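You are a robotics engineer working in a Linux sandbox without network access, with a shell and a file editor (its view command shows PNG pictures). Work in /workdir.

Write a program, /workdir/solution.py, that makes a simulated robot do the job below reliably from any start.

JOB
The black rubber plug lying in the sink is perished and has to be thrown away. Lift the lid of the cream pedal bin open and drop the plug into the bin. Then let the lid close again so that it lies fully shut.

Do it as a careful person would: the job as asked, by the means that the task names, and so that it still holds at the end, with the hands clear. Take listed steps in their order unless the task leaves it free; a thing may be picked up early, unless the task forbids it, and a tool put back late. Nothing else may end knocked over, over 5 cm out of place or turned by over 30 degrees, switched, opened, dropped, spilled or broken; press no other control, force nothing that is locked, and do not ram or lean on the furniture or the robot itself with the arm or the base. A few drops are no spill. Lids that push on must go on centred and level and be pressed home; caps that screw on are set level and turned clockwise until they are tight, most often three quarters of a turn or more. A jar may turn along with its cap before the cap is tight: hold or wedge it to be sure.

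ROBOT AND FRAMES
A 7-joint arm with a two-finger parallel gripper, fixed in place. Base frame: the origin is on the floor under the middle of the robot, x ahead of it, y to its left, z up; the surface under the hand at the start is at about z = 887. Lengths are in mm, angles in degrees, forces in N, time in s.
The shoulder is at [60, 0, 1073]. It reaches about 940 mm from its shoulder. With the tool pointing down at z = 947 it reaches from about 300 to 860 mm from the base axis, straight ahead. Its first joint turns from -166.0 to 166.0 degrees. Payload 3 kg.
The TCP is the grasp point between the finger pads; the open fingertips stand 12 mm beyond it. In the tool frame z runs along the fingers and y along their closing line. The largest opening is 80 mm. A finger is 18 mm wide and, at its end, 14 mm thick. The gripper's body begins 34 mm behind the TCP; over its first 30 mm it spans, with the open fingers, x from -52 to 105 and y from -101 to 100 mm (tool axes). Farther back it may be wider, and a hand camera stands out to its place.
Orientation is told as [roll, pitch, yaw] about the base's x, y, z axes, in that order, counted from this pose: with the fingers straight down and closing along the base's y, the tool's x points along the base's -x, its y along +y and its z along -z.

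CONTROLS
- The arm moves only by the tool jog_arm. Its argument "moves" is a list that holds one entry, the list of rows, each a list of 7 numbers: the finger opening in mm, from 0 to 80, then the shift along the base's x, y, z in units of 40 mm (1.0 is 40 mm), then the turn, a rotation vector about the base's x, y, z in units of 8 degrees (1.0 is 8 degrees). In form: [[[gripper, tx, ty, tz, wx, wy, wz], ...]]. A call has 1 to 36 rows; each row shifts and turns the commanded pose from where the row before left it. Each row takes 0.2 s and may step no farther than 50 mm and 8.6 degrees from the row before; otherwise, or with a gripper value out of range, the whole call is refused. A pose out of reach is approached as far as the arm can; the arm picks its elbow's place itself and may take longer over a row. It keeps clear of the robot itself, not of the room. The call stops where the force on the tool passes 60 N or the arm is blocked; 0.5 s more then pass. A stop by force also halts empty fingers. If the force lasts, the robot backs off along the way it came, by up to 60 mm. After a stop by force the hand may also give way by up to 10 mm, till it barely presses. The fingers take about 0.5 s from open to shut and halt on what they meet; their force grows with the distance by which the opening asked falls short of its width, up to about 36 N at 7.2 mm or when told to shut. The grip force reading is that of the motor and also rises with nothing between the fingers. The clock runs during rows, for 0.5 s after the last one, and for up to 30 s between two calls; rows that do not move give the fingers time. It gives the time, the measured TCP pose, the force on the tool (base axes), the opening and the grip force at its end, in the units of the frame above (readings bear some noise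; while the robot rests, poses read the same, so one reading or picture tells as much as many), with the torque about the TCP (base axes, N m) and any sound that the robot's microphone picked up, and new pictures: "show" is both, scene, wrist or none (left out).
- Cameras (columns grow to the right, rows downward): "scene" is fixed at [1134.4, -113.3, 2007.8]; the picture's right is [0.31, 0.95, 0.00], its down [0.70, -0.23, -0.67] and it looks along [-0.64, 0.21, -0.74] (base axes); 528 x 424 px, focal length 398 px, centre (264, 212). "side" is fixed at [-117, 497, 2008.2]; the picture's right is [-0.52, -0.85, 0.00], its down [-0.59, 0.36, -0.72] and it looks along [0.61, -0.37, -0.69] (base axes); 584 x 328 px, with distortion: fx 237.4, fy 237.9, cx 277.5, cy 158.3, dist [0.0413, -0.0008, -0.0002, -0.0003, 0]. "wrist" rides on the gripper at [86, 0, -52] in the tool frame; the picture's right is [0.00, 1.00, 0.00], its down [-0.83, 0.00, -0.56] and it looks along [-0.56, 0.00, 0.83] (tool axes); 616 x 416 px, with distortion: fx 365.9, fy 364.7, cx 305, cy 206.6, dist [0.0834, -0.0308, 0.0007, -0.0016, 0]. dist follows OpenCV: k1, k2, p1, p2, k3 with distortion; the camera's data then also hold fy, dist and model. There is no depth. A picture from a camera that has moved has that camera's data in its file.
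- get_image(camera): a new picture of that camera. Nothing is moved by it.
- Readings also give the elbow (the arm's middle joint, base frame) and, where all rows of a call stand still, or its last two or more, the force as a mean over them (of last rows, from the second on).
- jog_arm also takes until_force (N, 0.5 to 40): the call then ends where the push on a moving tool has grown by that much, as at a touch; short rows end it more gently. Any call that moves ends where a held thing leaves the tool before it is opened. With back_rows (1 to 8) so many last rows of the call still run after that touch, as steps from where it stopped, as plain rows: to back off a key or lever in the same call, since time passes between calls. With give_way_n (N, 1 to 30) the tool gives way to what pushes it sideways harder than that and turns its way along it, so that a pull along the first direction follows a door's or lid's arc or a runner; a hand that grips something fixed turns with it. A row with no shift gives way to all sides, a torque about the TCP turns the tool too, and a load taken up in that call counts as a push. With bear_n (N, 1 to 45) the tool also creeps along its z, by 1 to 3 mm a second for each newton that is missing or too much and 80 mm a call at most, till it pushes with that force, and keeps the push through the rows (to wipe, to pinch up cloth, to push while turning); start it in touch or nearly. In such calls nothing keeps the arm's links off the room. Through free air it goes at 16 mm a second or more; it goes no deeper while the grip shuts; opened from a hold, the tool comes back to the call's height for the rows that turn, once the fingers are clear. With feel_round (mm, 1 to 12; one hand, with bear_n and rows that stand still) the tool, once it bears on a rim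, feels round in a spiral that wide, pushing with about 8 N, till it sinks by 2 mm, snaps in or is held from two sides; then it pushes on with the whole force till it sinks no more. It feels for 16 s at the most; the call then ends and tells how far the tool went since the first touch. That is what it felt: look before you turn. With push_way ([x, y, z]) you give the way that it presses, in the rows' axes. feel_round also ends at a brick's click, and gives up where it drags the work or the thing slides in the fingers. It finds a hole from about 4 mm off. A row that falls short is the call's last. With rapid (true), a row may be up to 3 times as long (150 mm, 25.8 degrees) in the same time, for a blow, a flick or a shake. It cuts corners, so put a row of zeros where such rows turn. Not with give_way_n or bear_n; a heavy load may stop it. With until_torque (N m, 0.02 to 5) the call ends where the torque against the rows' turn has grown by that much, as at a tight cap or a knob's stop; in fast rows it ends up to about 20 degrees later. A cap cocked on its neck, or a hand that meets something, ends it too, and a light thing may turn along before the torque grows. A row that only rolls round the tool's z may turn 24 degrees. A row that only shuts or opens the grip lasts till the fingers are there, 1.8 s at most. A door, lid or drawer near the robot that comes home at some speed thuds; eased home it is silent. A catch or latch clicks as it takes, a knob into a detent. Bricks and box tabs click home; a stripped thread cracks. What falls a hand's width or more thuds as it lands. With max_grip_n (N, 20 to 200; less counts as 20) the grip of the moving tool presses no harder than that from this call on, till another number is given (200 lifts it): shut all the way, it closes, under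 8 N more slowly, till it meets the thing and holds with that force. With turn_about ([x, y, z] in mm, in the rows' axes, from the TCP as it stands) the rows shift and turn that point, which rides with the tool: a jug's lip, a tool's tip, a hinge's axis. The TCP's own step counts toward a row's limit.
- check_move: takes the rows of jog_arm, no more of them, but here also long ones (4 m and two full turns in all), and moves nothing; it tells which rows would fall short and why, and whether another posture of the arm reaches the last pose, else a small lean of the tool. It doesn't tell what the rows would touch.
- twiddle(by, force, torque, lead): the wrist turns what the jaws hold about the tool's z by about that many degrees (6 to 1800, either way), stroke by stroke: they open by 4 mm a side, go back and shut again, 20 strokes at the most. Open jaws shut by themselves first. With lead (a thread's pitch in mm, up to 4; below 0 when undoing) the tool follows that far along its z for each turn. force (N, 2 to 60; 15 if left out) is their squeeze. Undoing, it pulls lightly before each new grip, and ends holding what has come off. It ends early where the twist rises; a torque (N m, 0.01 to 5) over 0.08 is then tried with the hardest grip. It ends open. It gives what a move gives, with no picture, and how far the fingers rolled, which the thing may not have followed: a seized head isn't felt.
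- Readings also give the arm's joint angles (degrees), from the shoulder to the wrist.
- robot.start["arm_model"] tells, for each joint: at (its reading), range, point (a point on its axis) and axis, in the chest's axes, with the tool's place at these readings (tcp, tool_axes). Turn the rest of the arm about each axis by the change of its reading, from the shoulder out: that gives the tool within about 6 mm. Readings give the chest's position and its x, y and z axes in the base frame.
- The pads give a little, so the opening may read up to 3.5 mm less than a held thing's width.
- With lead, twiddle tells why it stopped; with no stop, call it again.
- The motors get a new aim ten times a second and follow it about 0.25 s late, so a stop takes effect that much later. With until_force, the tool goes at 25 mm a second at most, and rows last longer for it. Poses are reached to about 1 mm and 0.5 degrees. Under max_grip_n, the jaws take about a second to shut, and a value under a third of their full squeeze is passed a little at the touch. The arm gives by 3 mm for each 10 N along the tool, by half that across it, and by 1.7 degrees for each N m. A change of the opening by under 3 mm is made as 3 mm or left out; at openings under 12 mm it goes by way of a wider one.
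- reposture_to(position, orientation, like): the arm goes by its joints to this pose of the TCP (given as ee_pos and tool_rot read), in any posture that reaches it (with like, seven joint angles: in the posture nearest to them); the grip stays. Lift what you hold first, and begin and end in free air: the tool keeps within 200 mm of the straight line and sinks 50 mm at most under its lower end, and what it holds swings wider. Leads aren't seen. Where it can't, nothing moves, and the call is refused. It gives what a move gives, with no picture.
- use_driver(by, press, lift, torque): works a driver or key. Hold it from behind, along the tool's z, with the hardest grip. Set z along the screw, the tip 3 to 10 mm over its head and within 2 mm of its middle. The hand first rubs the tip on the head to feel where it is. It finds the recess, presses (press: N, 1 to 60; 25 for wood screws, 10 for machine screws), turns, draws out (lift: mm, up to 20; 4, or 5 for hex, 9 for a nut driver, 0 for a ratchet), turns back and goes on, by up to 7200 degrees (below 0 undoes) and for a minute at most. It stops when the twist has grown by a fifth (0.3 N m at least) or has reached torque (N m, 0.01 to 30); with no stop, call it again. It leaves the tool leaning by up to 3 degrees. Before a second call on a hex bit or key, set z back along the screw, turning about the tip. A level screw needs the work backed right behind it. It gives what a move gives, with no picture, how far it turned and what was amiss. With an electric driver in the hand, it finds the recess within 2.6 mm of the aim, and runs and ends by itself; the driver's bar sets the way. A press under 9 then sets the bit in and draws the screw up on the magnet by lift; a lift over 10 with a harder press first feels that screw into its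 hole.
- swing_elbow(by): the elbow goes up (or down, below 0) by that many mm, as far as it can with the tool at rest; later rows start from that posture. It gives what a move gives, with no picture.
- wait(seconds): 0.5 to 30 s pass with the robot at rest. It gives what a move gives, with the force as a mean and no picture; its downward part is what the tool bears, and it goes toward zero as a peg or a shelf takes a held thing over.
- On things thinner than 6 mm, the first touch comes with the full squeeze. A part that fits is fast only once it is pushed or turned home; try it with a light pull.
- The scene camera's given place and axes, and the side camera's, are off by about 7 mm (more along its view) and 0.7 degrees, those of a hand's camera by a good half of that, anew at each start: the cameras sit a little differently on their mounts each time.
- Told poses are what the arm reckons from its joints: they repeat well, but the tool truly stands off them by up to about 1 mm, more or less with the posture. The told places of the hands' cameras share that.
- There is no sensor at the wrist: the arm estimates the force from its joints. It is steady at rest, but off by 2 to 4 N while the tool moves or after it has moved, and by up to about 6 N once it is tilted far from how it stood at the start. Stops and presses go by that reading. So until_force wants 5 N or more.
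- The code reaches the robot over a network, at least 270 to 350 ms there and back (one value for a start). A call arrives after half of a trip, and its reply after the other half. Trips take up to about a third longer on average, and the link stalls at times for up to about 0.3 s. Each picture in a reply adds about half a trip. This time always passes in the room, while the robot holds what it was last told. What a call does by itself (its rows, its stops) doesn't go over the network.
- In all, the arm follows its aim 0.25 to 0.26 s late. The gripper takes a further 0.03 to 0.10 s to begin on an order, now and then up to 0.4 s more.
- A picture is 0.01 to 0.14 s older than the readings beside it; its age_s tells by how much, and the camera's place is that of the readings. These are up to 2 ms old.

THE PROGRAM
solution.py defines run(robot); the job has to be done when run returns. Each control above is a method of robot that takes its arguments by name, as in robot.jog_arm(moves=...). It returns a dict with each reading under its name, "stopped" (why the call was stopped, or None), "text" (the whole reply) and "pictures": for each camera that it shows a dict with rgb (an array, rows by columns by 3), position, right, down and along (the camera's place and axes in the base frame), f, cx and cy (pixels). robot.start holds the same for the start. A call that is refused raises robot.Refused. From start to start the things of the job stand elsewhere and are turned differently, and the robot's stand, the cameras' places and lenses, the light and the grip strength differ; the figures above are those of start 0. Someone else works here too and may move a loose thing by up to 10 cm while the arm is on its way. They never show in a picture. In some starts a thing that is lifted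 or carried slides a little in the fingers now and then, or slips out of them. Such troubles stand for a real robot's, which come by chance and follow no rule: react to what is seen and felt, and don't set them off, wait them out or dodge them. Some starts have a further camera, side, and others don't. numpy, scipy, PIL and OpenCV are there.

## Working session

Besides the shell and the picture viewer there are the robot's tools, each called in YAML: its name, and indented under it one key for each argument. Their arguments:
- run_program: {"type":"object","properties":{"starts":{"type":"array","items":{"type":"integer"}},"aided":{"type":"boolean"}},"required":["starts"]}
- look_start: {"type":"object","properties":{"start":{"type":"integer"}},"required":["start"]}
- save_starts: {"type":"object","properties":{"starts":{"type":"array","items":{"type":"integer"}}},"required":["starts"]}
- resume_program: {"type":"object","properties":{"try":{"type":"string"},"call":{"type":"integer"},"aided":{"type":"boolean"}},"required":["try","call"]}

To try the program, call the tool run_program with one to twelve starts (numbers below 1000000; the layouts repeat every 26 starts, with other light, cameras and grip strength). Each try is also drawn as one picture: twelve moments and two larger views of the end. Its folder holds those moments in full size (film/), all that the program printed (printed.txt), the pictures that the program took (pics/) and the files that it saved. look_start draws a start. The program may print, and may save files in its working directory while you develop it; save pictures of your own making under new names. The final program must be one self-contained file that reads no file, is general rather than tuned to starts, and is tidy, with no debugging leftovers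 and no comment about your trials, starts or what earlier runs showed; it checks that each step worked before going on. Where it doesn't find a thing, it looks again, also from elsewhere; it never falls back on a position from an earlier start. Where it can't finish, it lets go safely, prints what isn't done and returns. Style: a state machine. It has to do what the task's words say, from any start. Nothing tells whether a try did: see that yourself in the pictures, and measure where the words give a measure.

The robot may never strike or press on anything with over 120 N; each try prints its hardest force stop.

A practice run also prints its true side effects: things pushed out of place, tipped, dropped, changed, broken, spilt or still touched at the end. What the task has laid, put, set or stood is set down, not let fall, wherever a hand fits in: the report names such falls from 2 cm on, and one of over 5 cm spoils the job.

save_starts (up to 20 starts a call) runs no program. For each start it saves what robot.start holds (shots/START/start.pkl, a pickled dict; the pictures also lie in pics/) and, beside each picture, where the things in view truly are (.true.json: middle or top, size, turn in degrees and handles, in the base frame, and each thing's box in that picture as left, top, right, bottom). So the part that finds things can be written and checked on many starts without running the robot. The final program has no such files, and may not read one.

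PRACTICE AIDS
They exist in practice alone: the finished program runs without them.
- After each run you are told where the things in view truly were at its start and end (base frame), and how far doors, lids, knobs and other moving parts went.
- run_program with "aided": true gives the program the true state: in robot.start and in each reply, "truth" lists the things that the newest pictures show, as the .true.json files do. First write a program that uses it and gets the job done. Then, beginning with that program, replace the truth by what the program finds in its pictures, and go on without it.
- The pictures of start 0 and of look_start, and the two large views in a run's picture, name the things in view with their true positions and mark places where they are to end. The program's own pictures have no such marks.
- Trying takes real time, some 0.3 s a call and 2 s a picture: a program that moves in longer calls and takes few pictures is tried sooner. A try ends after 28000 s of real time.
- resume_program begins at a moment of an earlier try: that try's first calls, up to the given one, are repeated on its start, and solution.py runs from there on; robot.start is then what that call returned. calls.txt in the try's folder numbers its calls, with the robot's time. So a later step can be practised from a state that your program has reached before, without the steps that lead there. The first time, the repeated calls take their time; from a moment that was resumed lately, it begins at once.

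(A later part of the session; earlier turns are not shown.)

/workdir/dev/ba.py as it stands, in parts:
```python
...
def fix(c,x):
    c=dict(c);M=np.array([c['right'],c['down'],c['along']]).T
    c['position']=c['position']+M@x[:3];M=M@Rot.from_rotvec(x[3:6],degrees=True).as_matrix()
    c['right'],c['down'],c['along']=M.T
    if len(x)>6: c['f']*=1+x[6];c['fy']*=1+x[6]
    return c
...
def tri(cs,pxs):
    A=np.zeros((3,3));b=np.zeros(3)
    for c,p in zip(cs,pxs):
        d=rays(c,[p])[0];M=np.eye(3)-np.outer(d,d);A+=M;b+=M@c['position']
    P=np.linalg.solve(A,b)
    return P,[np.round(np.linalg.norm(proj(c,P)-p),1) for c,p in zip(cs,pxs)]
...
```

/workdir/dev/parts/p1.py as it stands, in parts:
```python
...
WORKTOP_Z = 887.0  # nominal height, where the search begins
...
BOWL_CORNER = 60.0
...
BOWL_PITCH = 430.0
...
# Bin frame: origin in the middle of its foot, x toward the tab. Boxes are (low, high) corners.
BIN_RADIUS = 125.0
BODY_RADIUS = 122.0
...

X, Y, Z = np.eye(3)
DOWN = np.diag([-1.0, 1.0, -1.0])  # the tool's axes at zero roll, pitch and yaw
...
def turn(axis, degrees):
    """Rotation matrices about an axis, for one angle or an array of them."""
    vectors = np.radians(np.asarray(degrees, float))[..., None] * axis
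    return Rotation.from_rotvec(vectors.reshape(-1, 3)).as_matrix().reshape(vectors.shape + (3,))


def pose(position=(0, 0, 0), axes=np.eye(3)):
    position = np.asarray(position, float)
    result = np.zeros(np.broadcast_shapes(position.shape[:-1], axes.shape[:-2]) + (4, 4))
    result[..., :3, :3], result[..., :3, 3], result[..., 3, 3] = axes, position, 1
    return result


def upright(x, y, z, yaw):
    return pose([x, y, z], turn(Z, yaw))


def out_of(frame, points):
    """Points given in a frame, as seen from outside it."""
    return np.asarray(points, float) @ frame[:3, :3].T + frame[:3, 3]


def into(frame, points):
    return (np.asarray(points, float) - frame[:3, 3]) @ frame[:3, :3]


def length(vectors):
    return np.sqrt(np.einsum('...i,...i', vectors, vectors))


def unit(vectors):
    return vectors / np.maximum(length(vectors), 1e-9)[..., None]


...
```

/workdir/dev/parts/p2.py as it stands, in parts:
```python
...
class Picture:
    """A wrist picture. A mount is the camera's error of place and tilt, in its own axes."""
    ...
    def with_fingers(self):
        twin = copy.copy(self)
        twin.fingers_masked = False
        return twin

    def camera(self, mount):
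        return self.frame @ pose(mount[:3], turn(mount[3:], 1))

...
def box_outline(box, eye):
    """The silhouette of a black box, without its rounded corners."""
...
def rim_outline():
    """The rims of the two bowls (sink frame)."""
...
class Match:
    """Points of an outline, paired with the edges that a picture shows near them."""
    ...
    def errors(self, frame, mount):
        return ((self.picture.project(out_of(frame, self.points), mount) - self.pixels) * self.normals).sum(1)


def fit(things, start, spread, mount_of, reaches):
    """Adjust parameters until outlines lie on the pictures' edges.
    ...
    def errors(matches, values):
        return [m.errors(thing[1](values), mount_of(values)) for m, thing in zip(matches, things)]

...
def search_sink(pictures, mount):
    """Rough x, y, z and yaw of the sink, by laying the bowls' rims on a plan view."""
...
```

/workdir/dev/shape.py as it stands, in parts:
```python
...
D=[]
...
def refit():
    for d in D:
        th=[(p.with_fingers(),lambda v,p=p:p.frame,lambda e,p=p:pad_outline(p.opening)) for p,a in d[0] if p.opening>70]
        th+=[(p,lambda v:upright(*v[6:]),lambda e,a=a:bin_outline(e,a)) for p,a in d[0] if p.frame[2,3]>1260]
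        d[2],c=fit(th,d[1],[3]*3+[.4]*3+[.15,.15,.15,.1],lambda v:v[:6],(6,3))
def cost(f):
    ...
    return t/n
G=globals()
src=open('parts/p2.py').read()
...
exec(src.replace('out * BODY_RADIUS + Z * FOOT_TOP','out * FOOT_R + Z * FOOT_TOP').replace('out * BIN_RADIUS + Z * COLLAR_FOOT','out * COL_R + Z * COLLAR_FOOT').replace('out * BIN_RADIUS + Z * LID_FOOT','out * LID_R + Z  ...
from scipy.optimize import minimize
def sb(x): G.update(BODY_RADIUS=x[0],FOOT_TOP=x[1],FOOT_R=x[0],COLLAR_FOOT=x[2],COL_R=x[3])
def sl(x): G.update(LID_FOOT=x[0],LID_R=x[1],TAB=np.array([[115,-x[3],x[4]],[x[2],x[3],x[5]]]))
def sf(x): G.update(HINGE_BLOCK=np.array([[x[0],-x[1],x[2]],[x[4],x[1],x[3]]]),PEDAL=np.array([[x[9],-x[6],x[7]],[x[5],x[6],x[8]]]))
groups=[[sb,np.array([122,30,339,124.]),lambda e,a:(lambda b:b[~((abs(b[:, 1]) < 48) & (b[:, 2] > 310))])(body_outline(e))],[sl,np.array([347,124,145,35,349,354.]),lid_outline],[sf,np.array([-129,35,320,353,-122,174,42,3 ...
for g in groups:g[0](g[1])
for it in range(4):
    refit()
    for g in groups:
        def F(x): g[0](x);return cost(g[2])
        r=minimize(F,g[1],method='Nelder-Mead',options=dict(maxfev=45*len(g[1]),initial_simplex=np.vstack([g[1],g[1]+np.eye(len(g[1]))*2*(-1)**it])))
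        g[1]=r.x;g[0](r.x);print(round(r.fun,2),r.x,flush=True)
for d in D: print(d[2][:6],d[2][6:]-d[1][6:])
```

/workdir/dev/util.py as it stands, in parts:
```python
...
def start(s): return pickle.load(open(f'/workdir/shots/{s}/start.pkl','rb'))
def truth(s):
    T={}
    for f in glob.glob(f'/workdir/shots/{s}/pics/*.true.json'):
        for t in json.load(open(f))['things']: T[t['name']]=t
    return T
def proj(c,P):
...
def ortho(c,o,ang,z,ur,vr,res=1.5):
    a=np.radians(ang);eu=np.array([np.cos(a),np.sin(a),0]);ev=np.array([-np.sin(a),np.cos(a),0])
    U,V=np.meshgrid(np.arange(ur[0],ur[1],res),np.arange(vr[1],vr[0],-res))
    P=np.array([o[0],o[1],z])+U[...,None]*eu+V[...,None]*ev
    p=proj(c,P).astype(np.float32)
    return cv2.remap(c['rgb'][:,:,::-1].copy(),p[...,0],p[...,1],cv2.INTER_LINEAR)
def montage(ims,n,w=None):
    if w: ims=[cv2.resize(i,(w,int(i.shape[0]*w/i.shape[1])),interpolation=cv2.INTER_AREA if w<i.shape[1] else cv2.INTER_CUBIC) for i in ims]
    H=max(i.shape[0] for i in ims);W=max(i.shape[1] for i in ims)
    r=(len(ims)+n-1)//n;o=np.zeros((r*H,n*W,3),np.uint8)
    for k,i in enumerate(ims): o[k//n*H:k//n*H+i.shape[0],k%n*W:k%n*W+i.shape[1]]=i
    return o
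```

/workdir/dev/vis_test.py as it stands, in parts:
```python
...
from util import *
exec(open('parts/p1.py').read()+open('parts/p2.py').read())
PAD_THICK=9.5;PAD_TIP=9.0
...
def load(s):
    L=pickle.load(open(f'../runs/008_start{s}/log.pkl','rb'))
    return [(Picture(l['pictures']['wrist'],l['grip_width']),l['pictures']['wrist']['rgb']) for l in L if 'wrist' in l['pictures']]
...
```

```bash
cd /workdir/dev; python3 - <<'E'
import re
s=open('parts/p1.py').read()
a=s.index('BIN_RADIUS = ');b=s.index('X, Y, Z = ')
s=s[:a]+'''BIN_RADIUS = 124.5
BODY_RADIUS = 122.2
BIN_HEIGHT = 345.0
FOOT_TOP = 27.0
COLLAR_FOOT = 339.3
LID_FOOT = 349.0
LID_TOP = 378.0
HINGE = np.array([-125.0, 0.0, 349.0])
TAB = np.array([[115.0, -35.5, 351.7], [144.4, 35.5, 356.3]])
HINGE_BLOCK = np.array([[-130.0, -31.0, 328.0], [-122.0, 31.0, 353.0]])
PEDAL = np.array([[122.0, -46.0, 35.0], [174.5, 46.0, 43.0]])

'''+s[b:]
open('parts/p1.py','w').write(s)
s=open('shape.py').read()
s=s[:s.index('G=globals()')]+'''
from scipy.optimize import minimize
refit()
def F(x):
    global HINGE_BLOCK
    HINGE_BLOCK=np.array([[x[0],-x[1],x[2]],[-122,x[1],x[3]]])
    return cost(lambda e,a:(lambda b:b[b[:,2]<350])(box_outline(HINGE_BLOCK,e)) if e[0]<-150 else [])
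r=minimize(F,[-130,31,328,353],method='Nelder-Mead',options=dict(maxfev=200,initial_simplex=np.array([-130,31,328,353])+np.vstack([np.zeros(4),np.eye(4)*3])));print(r.fun,r.x)
def F(x):
    global BOWL_HALF,BOWL_CORNER,BOWL_PITCH
    BOWL_HALF=x[:2];BOWL_CORNER=x[2];BOWL_PITCH=x[3];rim=rim_outline();t=n=0
    for (P,_,v),k in zip(D,K):
        for p,a in P:
            fr=upright(*k);m=Match(p,rim,fr,v[:6],6)
            t+=np.log1p((m.errors(fr,v[:6])/.8)**2).sum()+4*(m.expected-len(m.points));n+=m.expected
    return t/n
K=[search_sink([p for p,a in P],v[:6]) for P,_,v in D[:11]]
x=np.array([224,199,60,430.])
for it in range(4):
    rim=rim_outline()
    K=[fit([(p,lambda w:upright(*w),lambda e:rim) for p,a in P],np.r_[k[:2],v[8],k[3]],[20,20,.1,3],lambda w:v[:6],(12,6,3))[0] for (P,_,v),k in zip(D,K)]
    r=minimize(F,x,method='Nelder-Mead',options=dict(maxfev=150,initial_simplex=x+np.vstack([np.zeros(4),np.eye(4)*3])));x=r.x;F(x);print(r.fun,r.x)
'''
exec(s)
E
python3 - <<'E'
exec(open('vis_test.py').read().split("if __name__")[0])
np.set_printoptions(precision=0,suppress=True,linewidth=200)
LAY={}
for s in range(26):
    P=[]
    for k in ((s,s+26) if s<25 else (103,207)):
        d=start(k)
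        P+=[Picture(c,80) if n=='wrist' else Picture(c,80).with_fingers() for n,c in d['pictures'].items()]
    T={**truth(s+26),**truth(s if s<25 else 103)};b=T['pedal bin'];z=b['foot_top_z'][0];WORKTOP_Z=z
    k=search_sink(P,np.zeros(6));rim=rim_outline()
    k=fit([(p,lambda w:upright(*w),lambda e:rim) for p in P],k,[20,20,.1,3],lambda w:np.zeros(6),(12,12))[0]
    F=pickle.load(open('fit8.pkl','rb'))
    if s in F: k=np.r_[F[s][6:8],z,F[s][9]]
    S=upright(*k);LAY[s]=(k,np.r_[b['centre'][:2],z,b['yaw']-90],np.r_[T['sink plug']['centre'][:2],z-240])
    print(s,k,'base',into(S,[0,0,z])[:2],'bin',into(S,b['centre'])[:2],round((b['yaw']-90-k[3]+180)%360-180),'plug',into(S,T['sink plug']['centre'])[:2])
pickle.dump(LAY,open('lay.pkl','wb'))
E
```

```text
0.9882961370771689 [-123.8   35.   311.3  356.7]
0.7253881220890183 [223.7 199.1  63.6 429.6]
0.7091943831248809 [223.5 199.   63.9 429.5]
0.7084510206059198 [223.5 199.   64.1 429.6]
0.7079931492834073 [223.5 199.   64.1 429.6]
0 [372. 454. 887.  40.] base [-577. -108.] bin [  -2. -461.] 48 plug [100. -28.]
1 [200. 645. 895.  49.] base [-616. -276.] bin [  60. -486.] 124 plug [ 22. 107.]
2 [198. 690. 888.  44.] base [-623. -356.] bin [ -64. -412.] 177 plug [-145.   19.]
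3 [585. 452. 889.  -5.] base [-546. -499.] bin [ 113. -380.] 166 plug [ 60. 111.]
4 [554. 464. 880.  -2.] base [-542. -479.] bin [  16. -472.] 124 plug [-14. 129.]
5 [566. 326. 883.  -5.] base [-539. -370.] bin [ 153. -441.] 150 plug [-12. -94.]
6 [538. 340. 892.   4.] base [-561. -300.] bin [  53. -310.] 117 plug [-86. 139.]
7 [ 707. -141.  890.  -41.] base [-628. -355.] bin [ -17. -396.] 149 plug [-97.  86.]
8 [537. 303. 893.   0.] base [-539. -298.] bin [  27. -384.] -137 plug [43. 64.]
9 [742.  22. 882. -39.] base [-566. -481.] bin [ 139. -388.] 55 plug [ 24. -57.]
10 [198. 631. 895.  44.] base [-581. -315.] bin [-105. -491.] 50 plug [-68.  69.]
11 [ 709. -128.  878.  -47.] base [-580. -427.] bin [ -16. -365.] -57 plug [ 73. -22.]
12 [ 532. -321.  877.  -39.] base [-616.  -82.] bin [ -78. -447.] 177 plug [-99. -32.]
13 [493. 428. 883.   6.] base [-535. -373.] bin [  29. -457.] 88 plug [ 126. -105.]
14 [439. 426. 877.  45.] base [-611.   10.] bin [-153. -339.] 135 plug [121. -66.]
15 [652. 346. 885.   3.] base [-667. -317.] bin [  29. -377.] 127 plug [-117.   78.]
16 [499. 282. 894.  -3.] base [-481. -312.] bin [ 125. -421.] -86 plug [-83.  98.]
17 [566. 423. 886.   6.] base [-609. -359.] bin [ -26. -383.] 156 plug [124. -32.]
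18 [512. 450. 883.   0.] base [-514. -447.] bin [ 117. -471.] 68 plug [140. -43.]
19 [675.  -4. 894. -40.] base [-523. -426.] bin [ 159. -400.] -156 plug [25. 57.]
20 [375. 451. 896.  48.] base [-586.  -26.] bin [-124. -306.] -3 plug [31. 96.]
21 [778. -54. 887. -42.] base [-618. -476.] bin [  79. -502.] -157 plug [-125.   65.]
22 [571. 414. 879.  -2.] base [-557. -432.] bin [  14. -349.] 137 plug [ -1. -41.]
23 [501.  39. 890.   5.] base [-503.    7.] bin [-135. -344.] 161 plug [-62. 108.]
24 [469. 500. 889.   6.] base [-522. -445.] bin [  99. -381.] -67 plug [-20. -60.]
25 [508. 518. 890.   5.] base [-549. -475.] bin [ -28. -505.] -116 plug [-65.  26.]
```

```bash
cd /workdir/dev; cat > parts/p3.py <<'E'
# ---------------------------------------------------------------------------- arm model

def link_frames(joints):
    """Poses of the seven links and of the tool, for joint readings of shape (..., 7)."""
    angles = np.radians(joints * JOINT_SIGN + JOINT_ZERO)
    cos, sin = np.cos(angles)[..., None], np.sin(angles)[..., None]
    frames = np.empty(angles.shape[:-1] + (8, 4, 4))
    frame = np.broadcast_to(pose(SHOULDER), frames[..., 0, :, :].shape)
    for k, link in enumerate(LINKS):
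        frame = (frame.reshape(-1, 4) @ link).reshape(frame.shape)
        if k < 7:
            x, y, c, s = frame[..., 0], frame[..., 1], cos[..., k, :], sin[..., k, :]
            frame[..., 0], frame[..., 1] = x * c + y * s, y * c - x * s
        frames[..., k, :, :] = frame
    return frames


def tool_pose(joints):
    return link_frames(joints)[..., 7, :, :]


def pose_gap(start, end):
    """The shift and the rotation vector (degrees) that lead from one pose to another."""
    rotation = end[..., :3, :3] @ np.swapaxes(start[..., :3, :3], -1, -2)
    sine = (rotation - np.swapaxes(rotation, -1, -2))[..., [2, 0, 1], [1, 2, 0]] / 2
    angle = np.arctan2(length(sine), (np.trace(rotation, axis1=-2, axis2=-1) - 1) / 2)
    return end[..., :3, 3] - start[..., :3, 3], unit(sine) * np.degrees(angle)[..., None]


def solve(joints, goal, rounds):
    """Bring the tool to the goal with the least joint motion, as the arm itself does.

    Gives the joints and whether they reach the goal.
    """
    for _ in range(rounds):
        frames = link_frames(joints)
        shift, spin = pose_gap(frames[..., 7, :, :], goal)
        axes = frames[..., :7, :3, 2] * JOINT_SIGN[:, None]
        levers = (frames[..., 7:, :3, 3] - frames[..., :7, :3, 3]) / 1000
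        effect = np.concatenate([np.cross(axes, levers), axes], -1)
        wanted = np.concatenate([shift / 1000, np.radians(spin)], -1)[..., None]
        step = effect @ np.linalg.solve(np.swapaxes(effect, -1, -2) @ effect + 5e-5 * np.eye(6), wanted)
        step = np.degrees(step[..., 0])
        step /= np.maximum(abs(step).max(-1, keepdims=True) / 25, 1)
        joints = np.clip(joints + step, *JOINT_RANGE)
    shift, spin = pose_gap(tool_pose(joints), goal)
    return joints, (length(shift) < 1.5) & (length(spin) < 1)


def ball_centres(joints):
    frames = link_frames(joints)
    return np.concatenate([balls[:, :3] @ np.swapaxes(frames[..., k, :3, :3], -1, -2) + frames[..., k, None, :3, 3]
                           for k, balls in BALLS.items()], -2)


E
python3 - <<'E'
s=open('parts/p1.py').read()
s+='''# ---------------------------------------------------------------------------- the robot's build

SHOULDER = np.array([60.0, 0.0, 1073.0])
JOINT_SIGN = np.array([1, 1, 1, -1, 1, -1, 1])
JOINT_ZERO = np.array([0, 0, 0, 0, 0, 180, 45])
JOINT_RANGE = np.array([[-164, -99, -164, 27, -164, -33, -209], [164, 99, 164, 174, 164, 179, 119]])
LINKS = [pose(X * offset, turn(X, twist)) @ pose(Z * rise) for offset, twist, rise in
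         [(0, 0, 0), (0, -90, 0), (0, 90, 316), (82.5, 90, 0), (-82.5, -90, 384), (0, 90, 0), (88, 90, 0)]]
LINKS.append(pose(Z * 207, turn(Z, 135)))
CAMERA = pose([86, 0, -51.3], turn(Y, -34.3) @ turn(Z, 90))  # in the tool frame
PAD_THICK = 9.5
PAD_TIP = 9.0

# Balls (x, y, z, radius) that wrap the links, by link; the last set wraps the hand and camera.
BALLS = {
    1: np.array([(0, -120, 0, 60), (0, -170, 0, 60)]),
    2: np.array([(0, 0, -100, 60), (20, 20, -55, 58), (80, 60, 0, 58), (80, 20, 0, 58)]),
    3: np.array([(0, 0, 20, 58), (0, 0, 60, 58), (-60, 50, 20, 60), (-82, 95, 0, 60)]),
    4: np.array([(0, 0, -230, 60), (0, 45, -180, 52), (0, 80, -130, 36), (0, 90, -75, 36),
                 (0, 78, 0, 56), (0, 40, 0, 56)]),
    5: np.array([(0, 0, 5, 54), (88, 38, 0, 52), (88, -12, 0, 52)]),
    6: np.array([(0, 0, 75, 50), (45, 45, 82, 34)]),
    7: np.array([(0, y, z, radius) for y in (-78, -40, 0, 40, 78) for z, radius in ((-54, 27), (-82, 31))]
                + [(88, 0, -62, 27), (55, 0, -82, 24), (-34, 0, -70, 32)]),
}
BALL_RADII = np.concatenate([balls[:, 3] for balls in BALLS.values()])
BALL_LINKS = np.concatenate([np.full(len(balls), link) for link, balls in BALLS.items()])


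'''
open('parts/p1.py','w').write(s)
E
python3 - <<'E'
from util import *
exec(open('parts/p1.py').read()+open('parts/p2.py').read()+open('parts/p3.py').read())
print(CAMERA.round(3))
ims=[];im2=[]
for s in (0,1,7,9,16,26):
    d=start(s);c=d['pictures']['scene'];q=np.array(d['joint angles']);T=tool_pose(q)
    ctr=T[:3,3]+[-20,0,110];z=(ctr-c['position'])@c['along'];h=170*c['f']/z;p0=proj(c,ctr)-h;k=330/(2*h)
    im=cv2.warpAffine(c['rgb'][:,:,::-1].copy(),np.array([[k,0,-p0[0]*k],[0,k,-p0[1]*k]]),(330,330),flags=cv2.INTER_CUBIC);ims.append(im.copy())
    for P,r in zip(ball_centres(q),BALL_RADII):
        cv2.circle(im,tuple(((proj(c,P)-p0)*k).astype(int).tolist()),int(r*c['f']/((P-c['position'])@c['along'])*k),(0,0,255),1)
    im2.append(im)
cv2.imwrite('a.jpg',montage(ims+im2,6))
E
```

```text
[[  0.     -0.826  -0.564  86.   ]
 [  1.      0.      0.      0.   ]
 [  0.     -0.564   0.826 -51.3  ]
 [  0.      0.      0.      1.   ]]
```

View /workdir/dev/a.jpg

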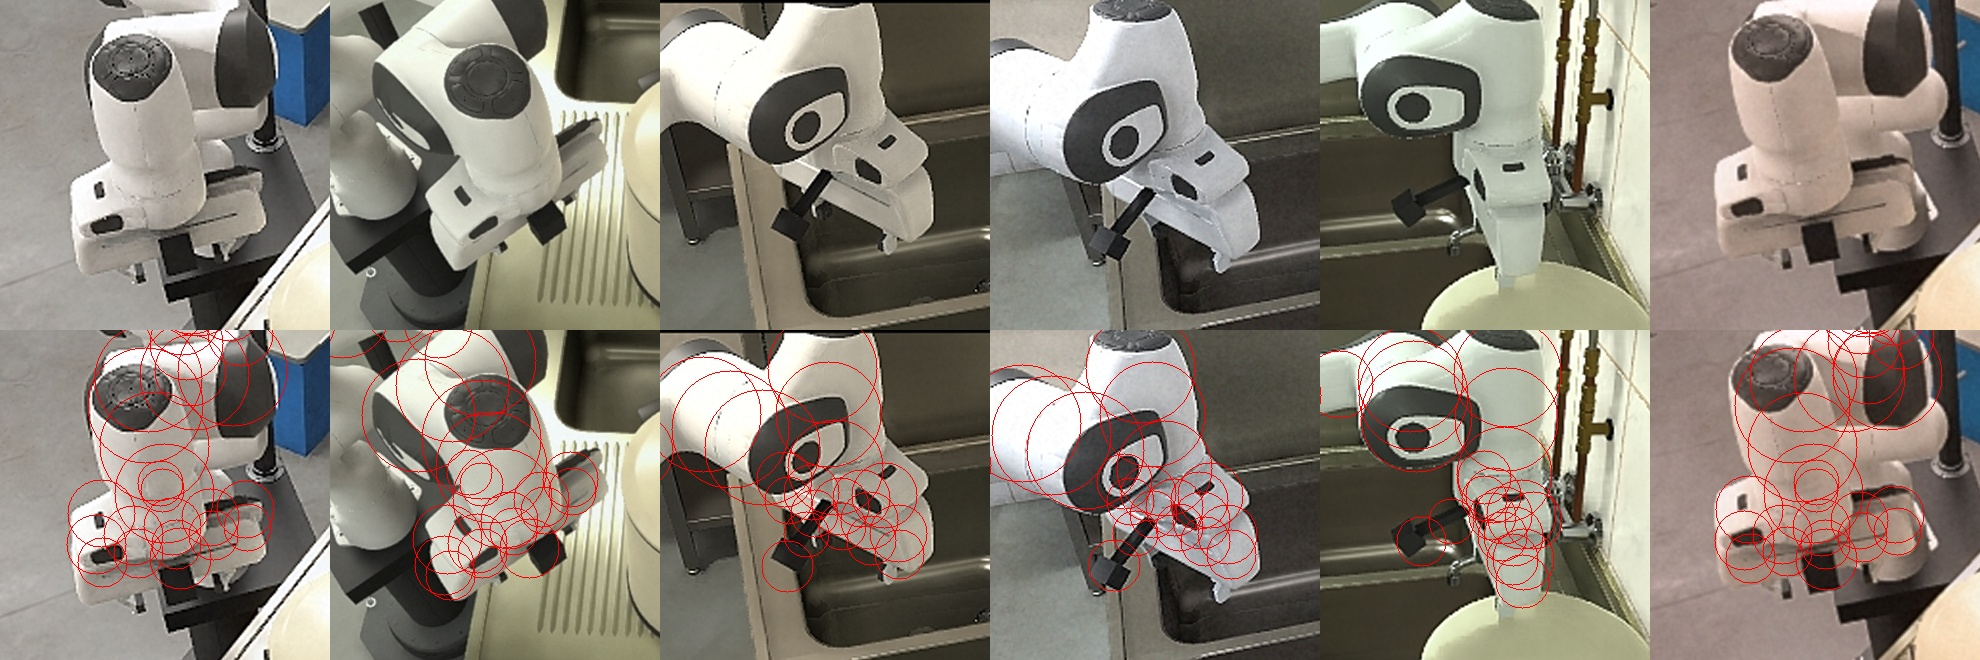

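```bash
cd /workdir/dev; python3 - <<'E'
from ba import *
L=pickle.load(open('../runs/004_start19/log.pkl','rb'))
x=np.array([-2.5,-4.8,0.9,0,0.1,-0.2])
C={i:fix(l['pictures']['wrist'],x) for i,l in enumerate(L) if 'wrist' in l['pictures']}
a=np.linspace(0,2*np.pi,40);ims=[]
for i in (9,10):
    c=C[i];ctr=np.array([730,24,668.]);h=48*366/np.linalg.norm(ctr-c['position']);p0=proj(c,ctr)-h;k=500/(2*h)
    im=cv2.warpAffine(np.clip(c['rgb'][:,:,::-1]*1.6,0,255).astype(np.uint8),np.array([[k,0,-p0[0]*k],[0,k,-p0[1]*k]]),(500,500),flags=cv2.INTER_CUBIC)
    for r,z,col in ((33,1,(0,0,255)),(33,4,(0,255,0)),(8,29,(255,0,0)),(8,15,(0,255,255))):
        for q in proj(c,np.c_[730+r*np.cos(a),24+r*np.sin(a),a*0+654+z]): cv2.circle(im,tuple(((q-p0)*k).astype(int).tolist()),1,col,-1)
    ims.append(im)
c=C[8];im=ortho(c,[672.2,-11.6],-39.3,654,(-250,250),(-250,250),1)
for u in range(0,500,50):
    for v in range(0,500,50): cv2.circle(im,(u,v),2,(0,0,255),-1)
ims.append(im)
exec(open('parts/p1.py').read()+open('parts/p2.py').read())
L=pickle.load(open('../runs/008_start20/log.pkl','rb'));c=fix([l['pictures']['wrist'] for l in L if 'wrist' in l['pictures']][2],np.array([0.2,3.1,2.,0.1,-0.4,-0.1]))
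fr=upright(518.3,153.2,896,45.1);ctr=out_of(fr,[-128,0,340]);h=55*366/((ctr-c['position'])@c['along']);p0=proj(c,ctr)-h;k=500/(2*h)
im=cv2.warpAffine(c['rgb'][:,:,::-1].copy(),np.array([[k,0,-p0[0]*k],[0,k,-p0[1]*k]]),(500,500),flags=cv2.INTER_CUBIC)
for q in proj(c,out_of(fr,box_outline(np.array([[-126.,-35,315],[-121,35,355]]),into(fr,c['position']))[:,:3])): cv2.circle(im,tuple(((q-p0)*k).astype(int).tolist()),2,(0,0,255),-1)
ims.append(im)
cv2.imwrite('a.jpg',montage(ims,4))
k=424/480
S=lambda s:start(s)['pictures']['scene']
print('mast foot',tri([S(0),S(11),S(14),S(15)],[np.array(p)*k for p in [(262,214),(104,338),(461,415),(490,375)]]))
print('mast head',tri([S(2),S(11),S(6),S(10)],[np.array(p)*k for p in [(464,145),(33,98),(140,63),(395,238)]]))
E
```

```text
mast foot (array([-156.61053158,  174.96148652,  724.95238012]), [np.float64(5.1), np.float64(4.4), np.float64(2.6), np.float64(3.9)])
mast head (array([-125.62596661,  177.80437277, 1548.10671142]), [np.float64(0.2), np.float64(8.7), np.float64(9.3), np.float64(3.1)])
```

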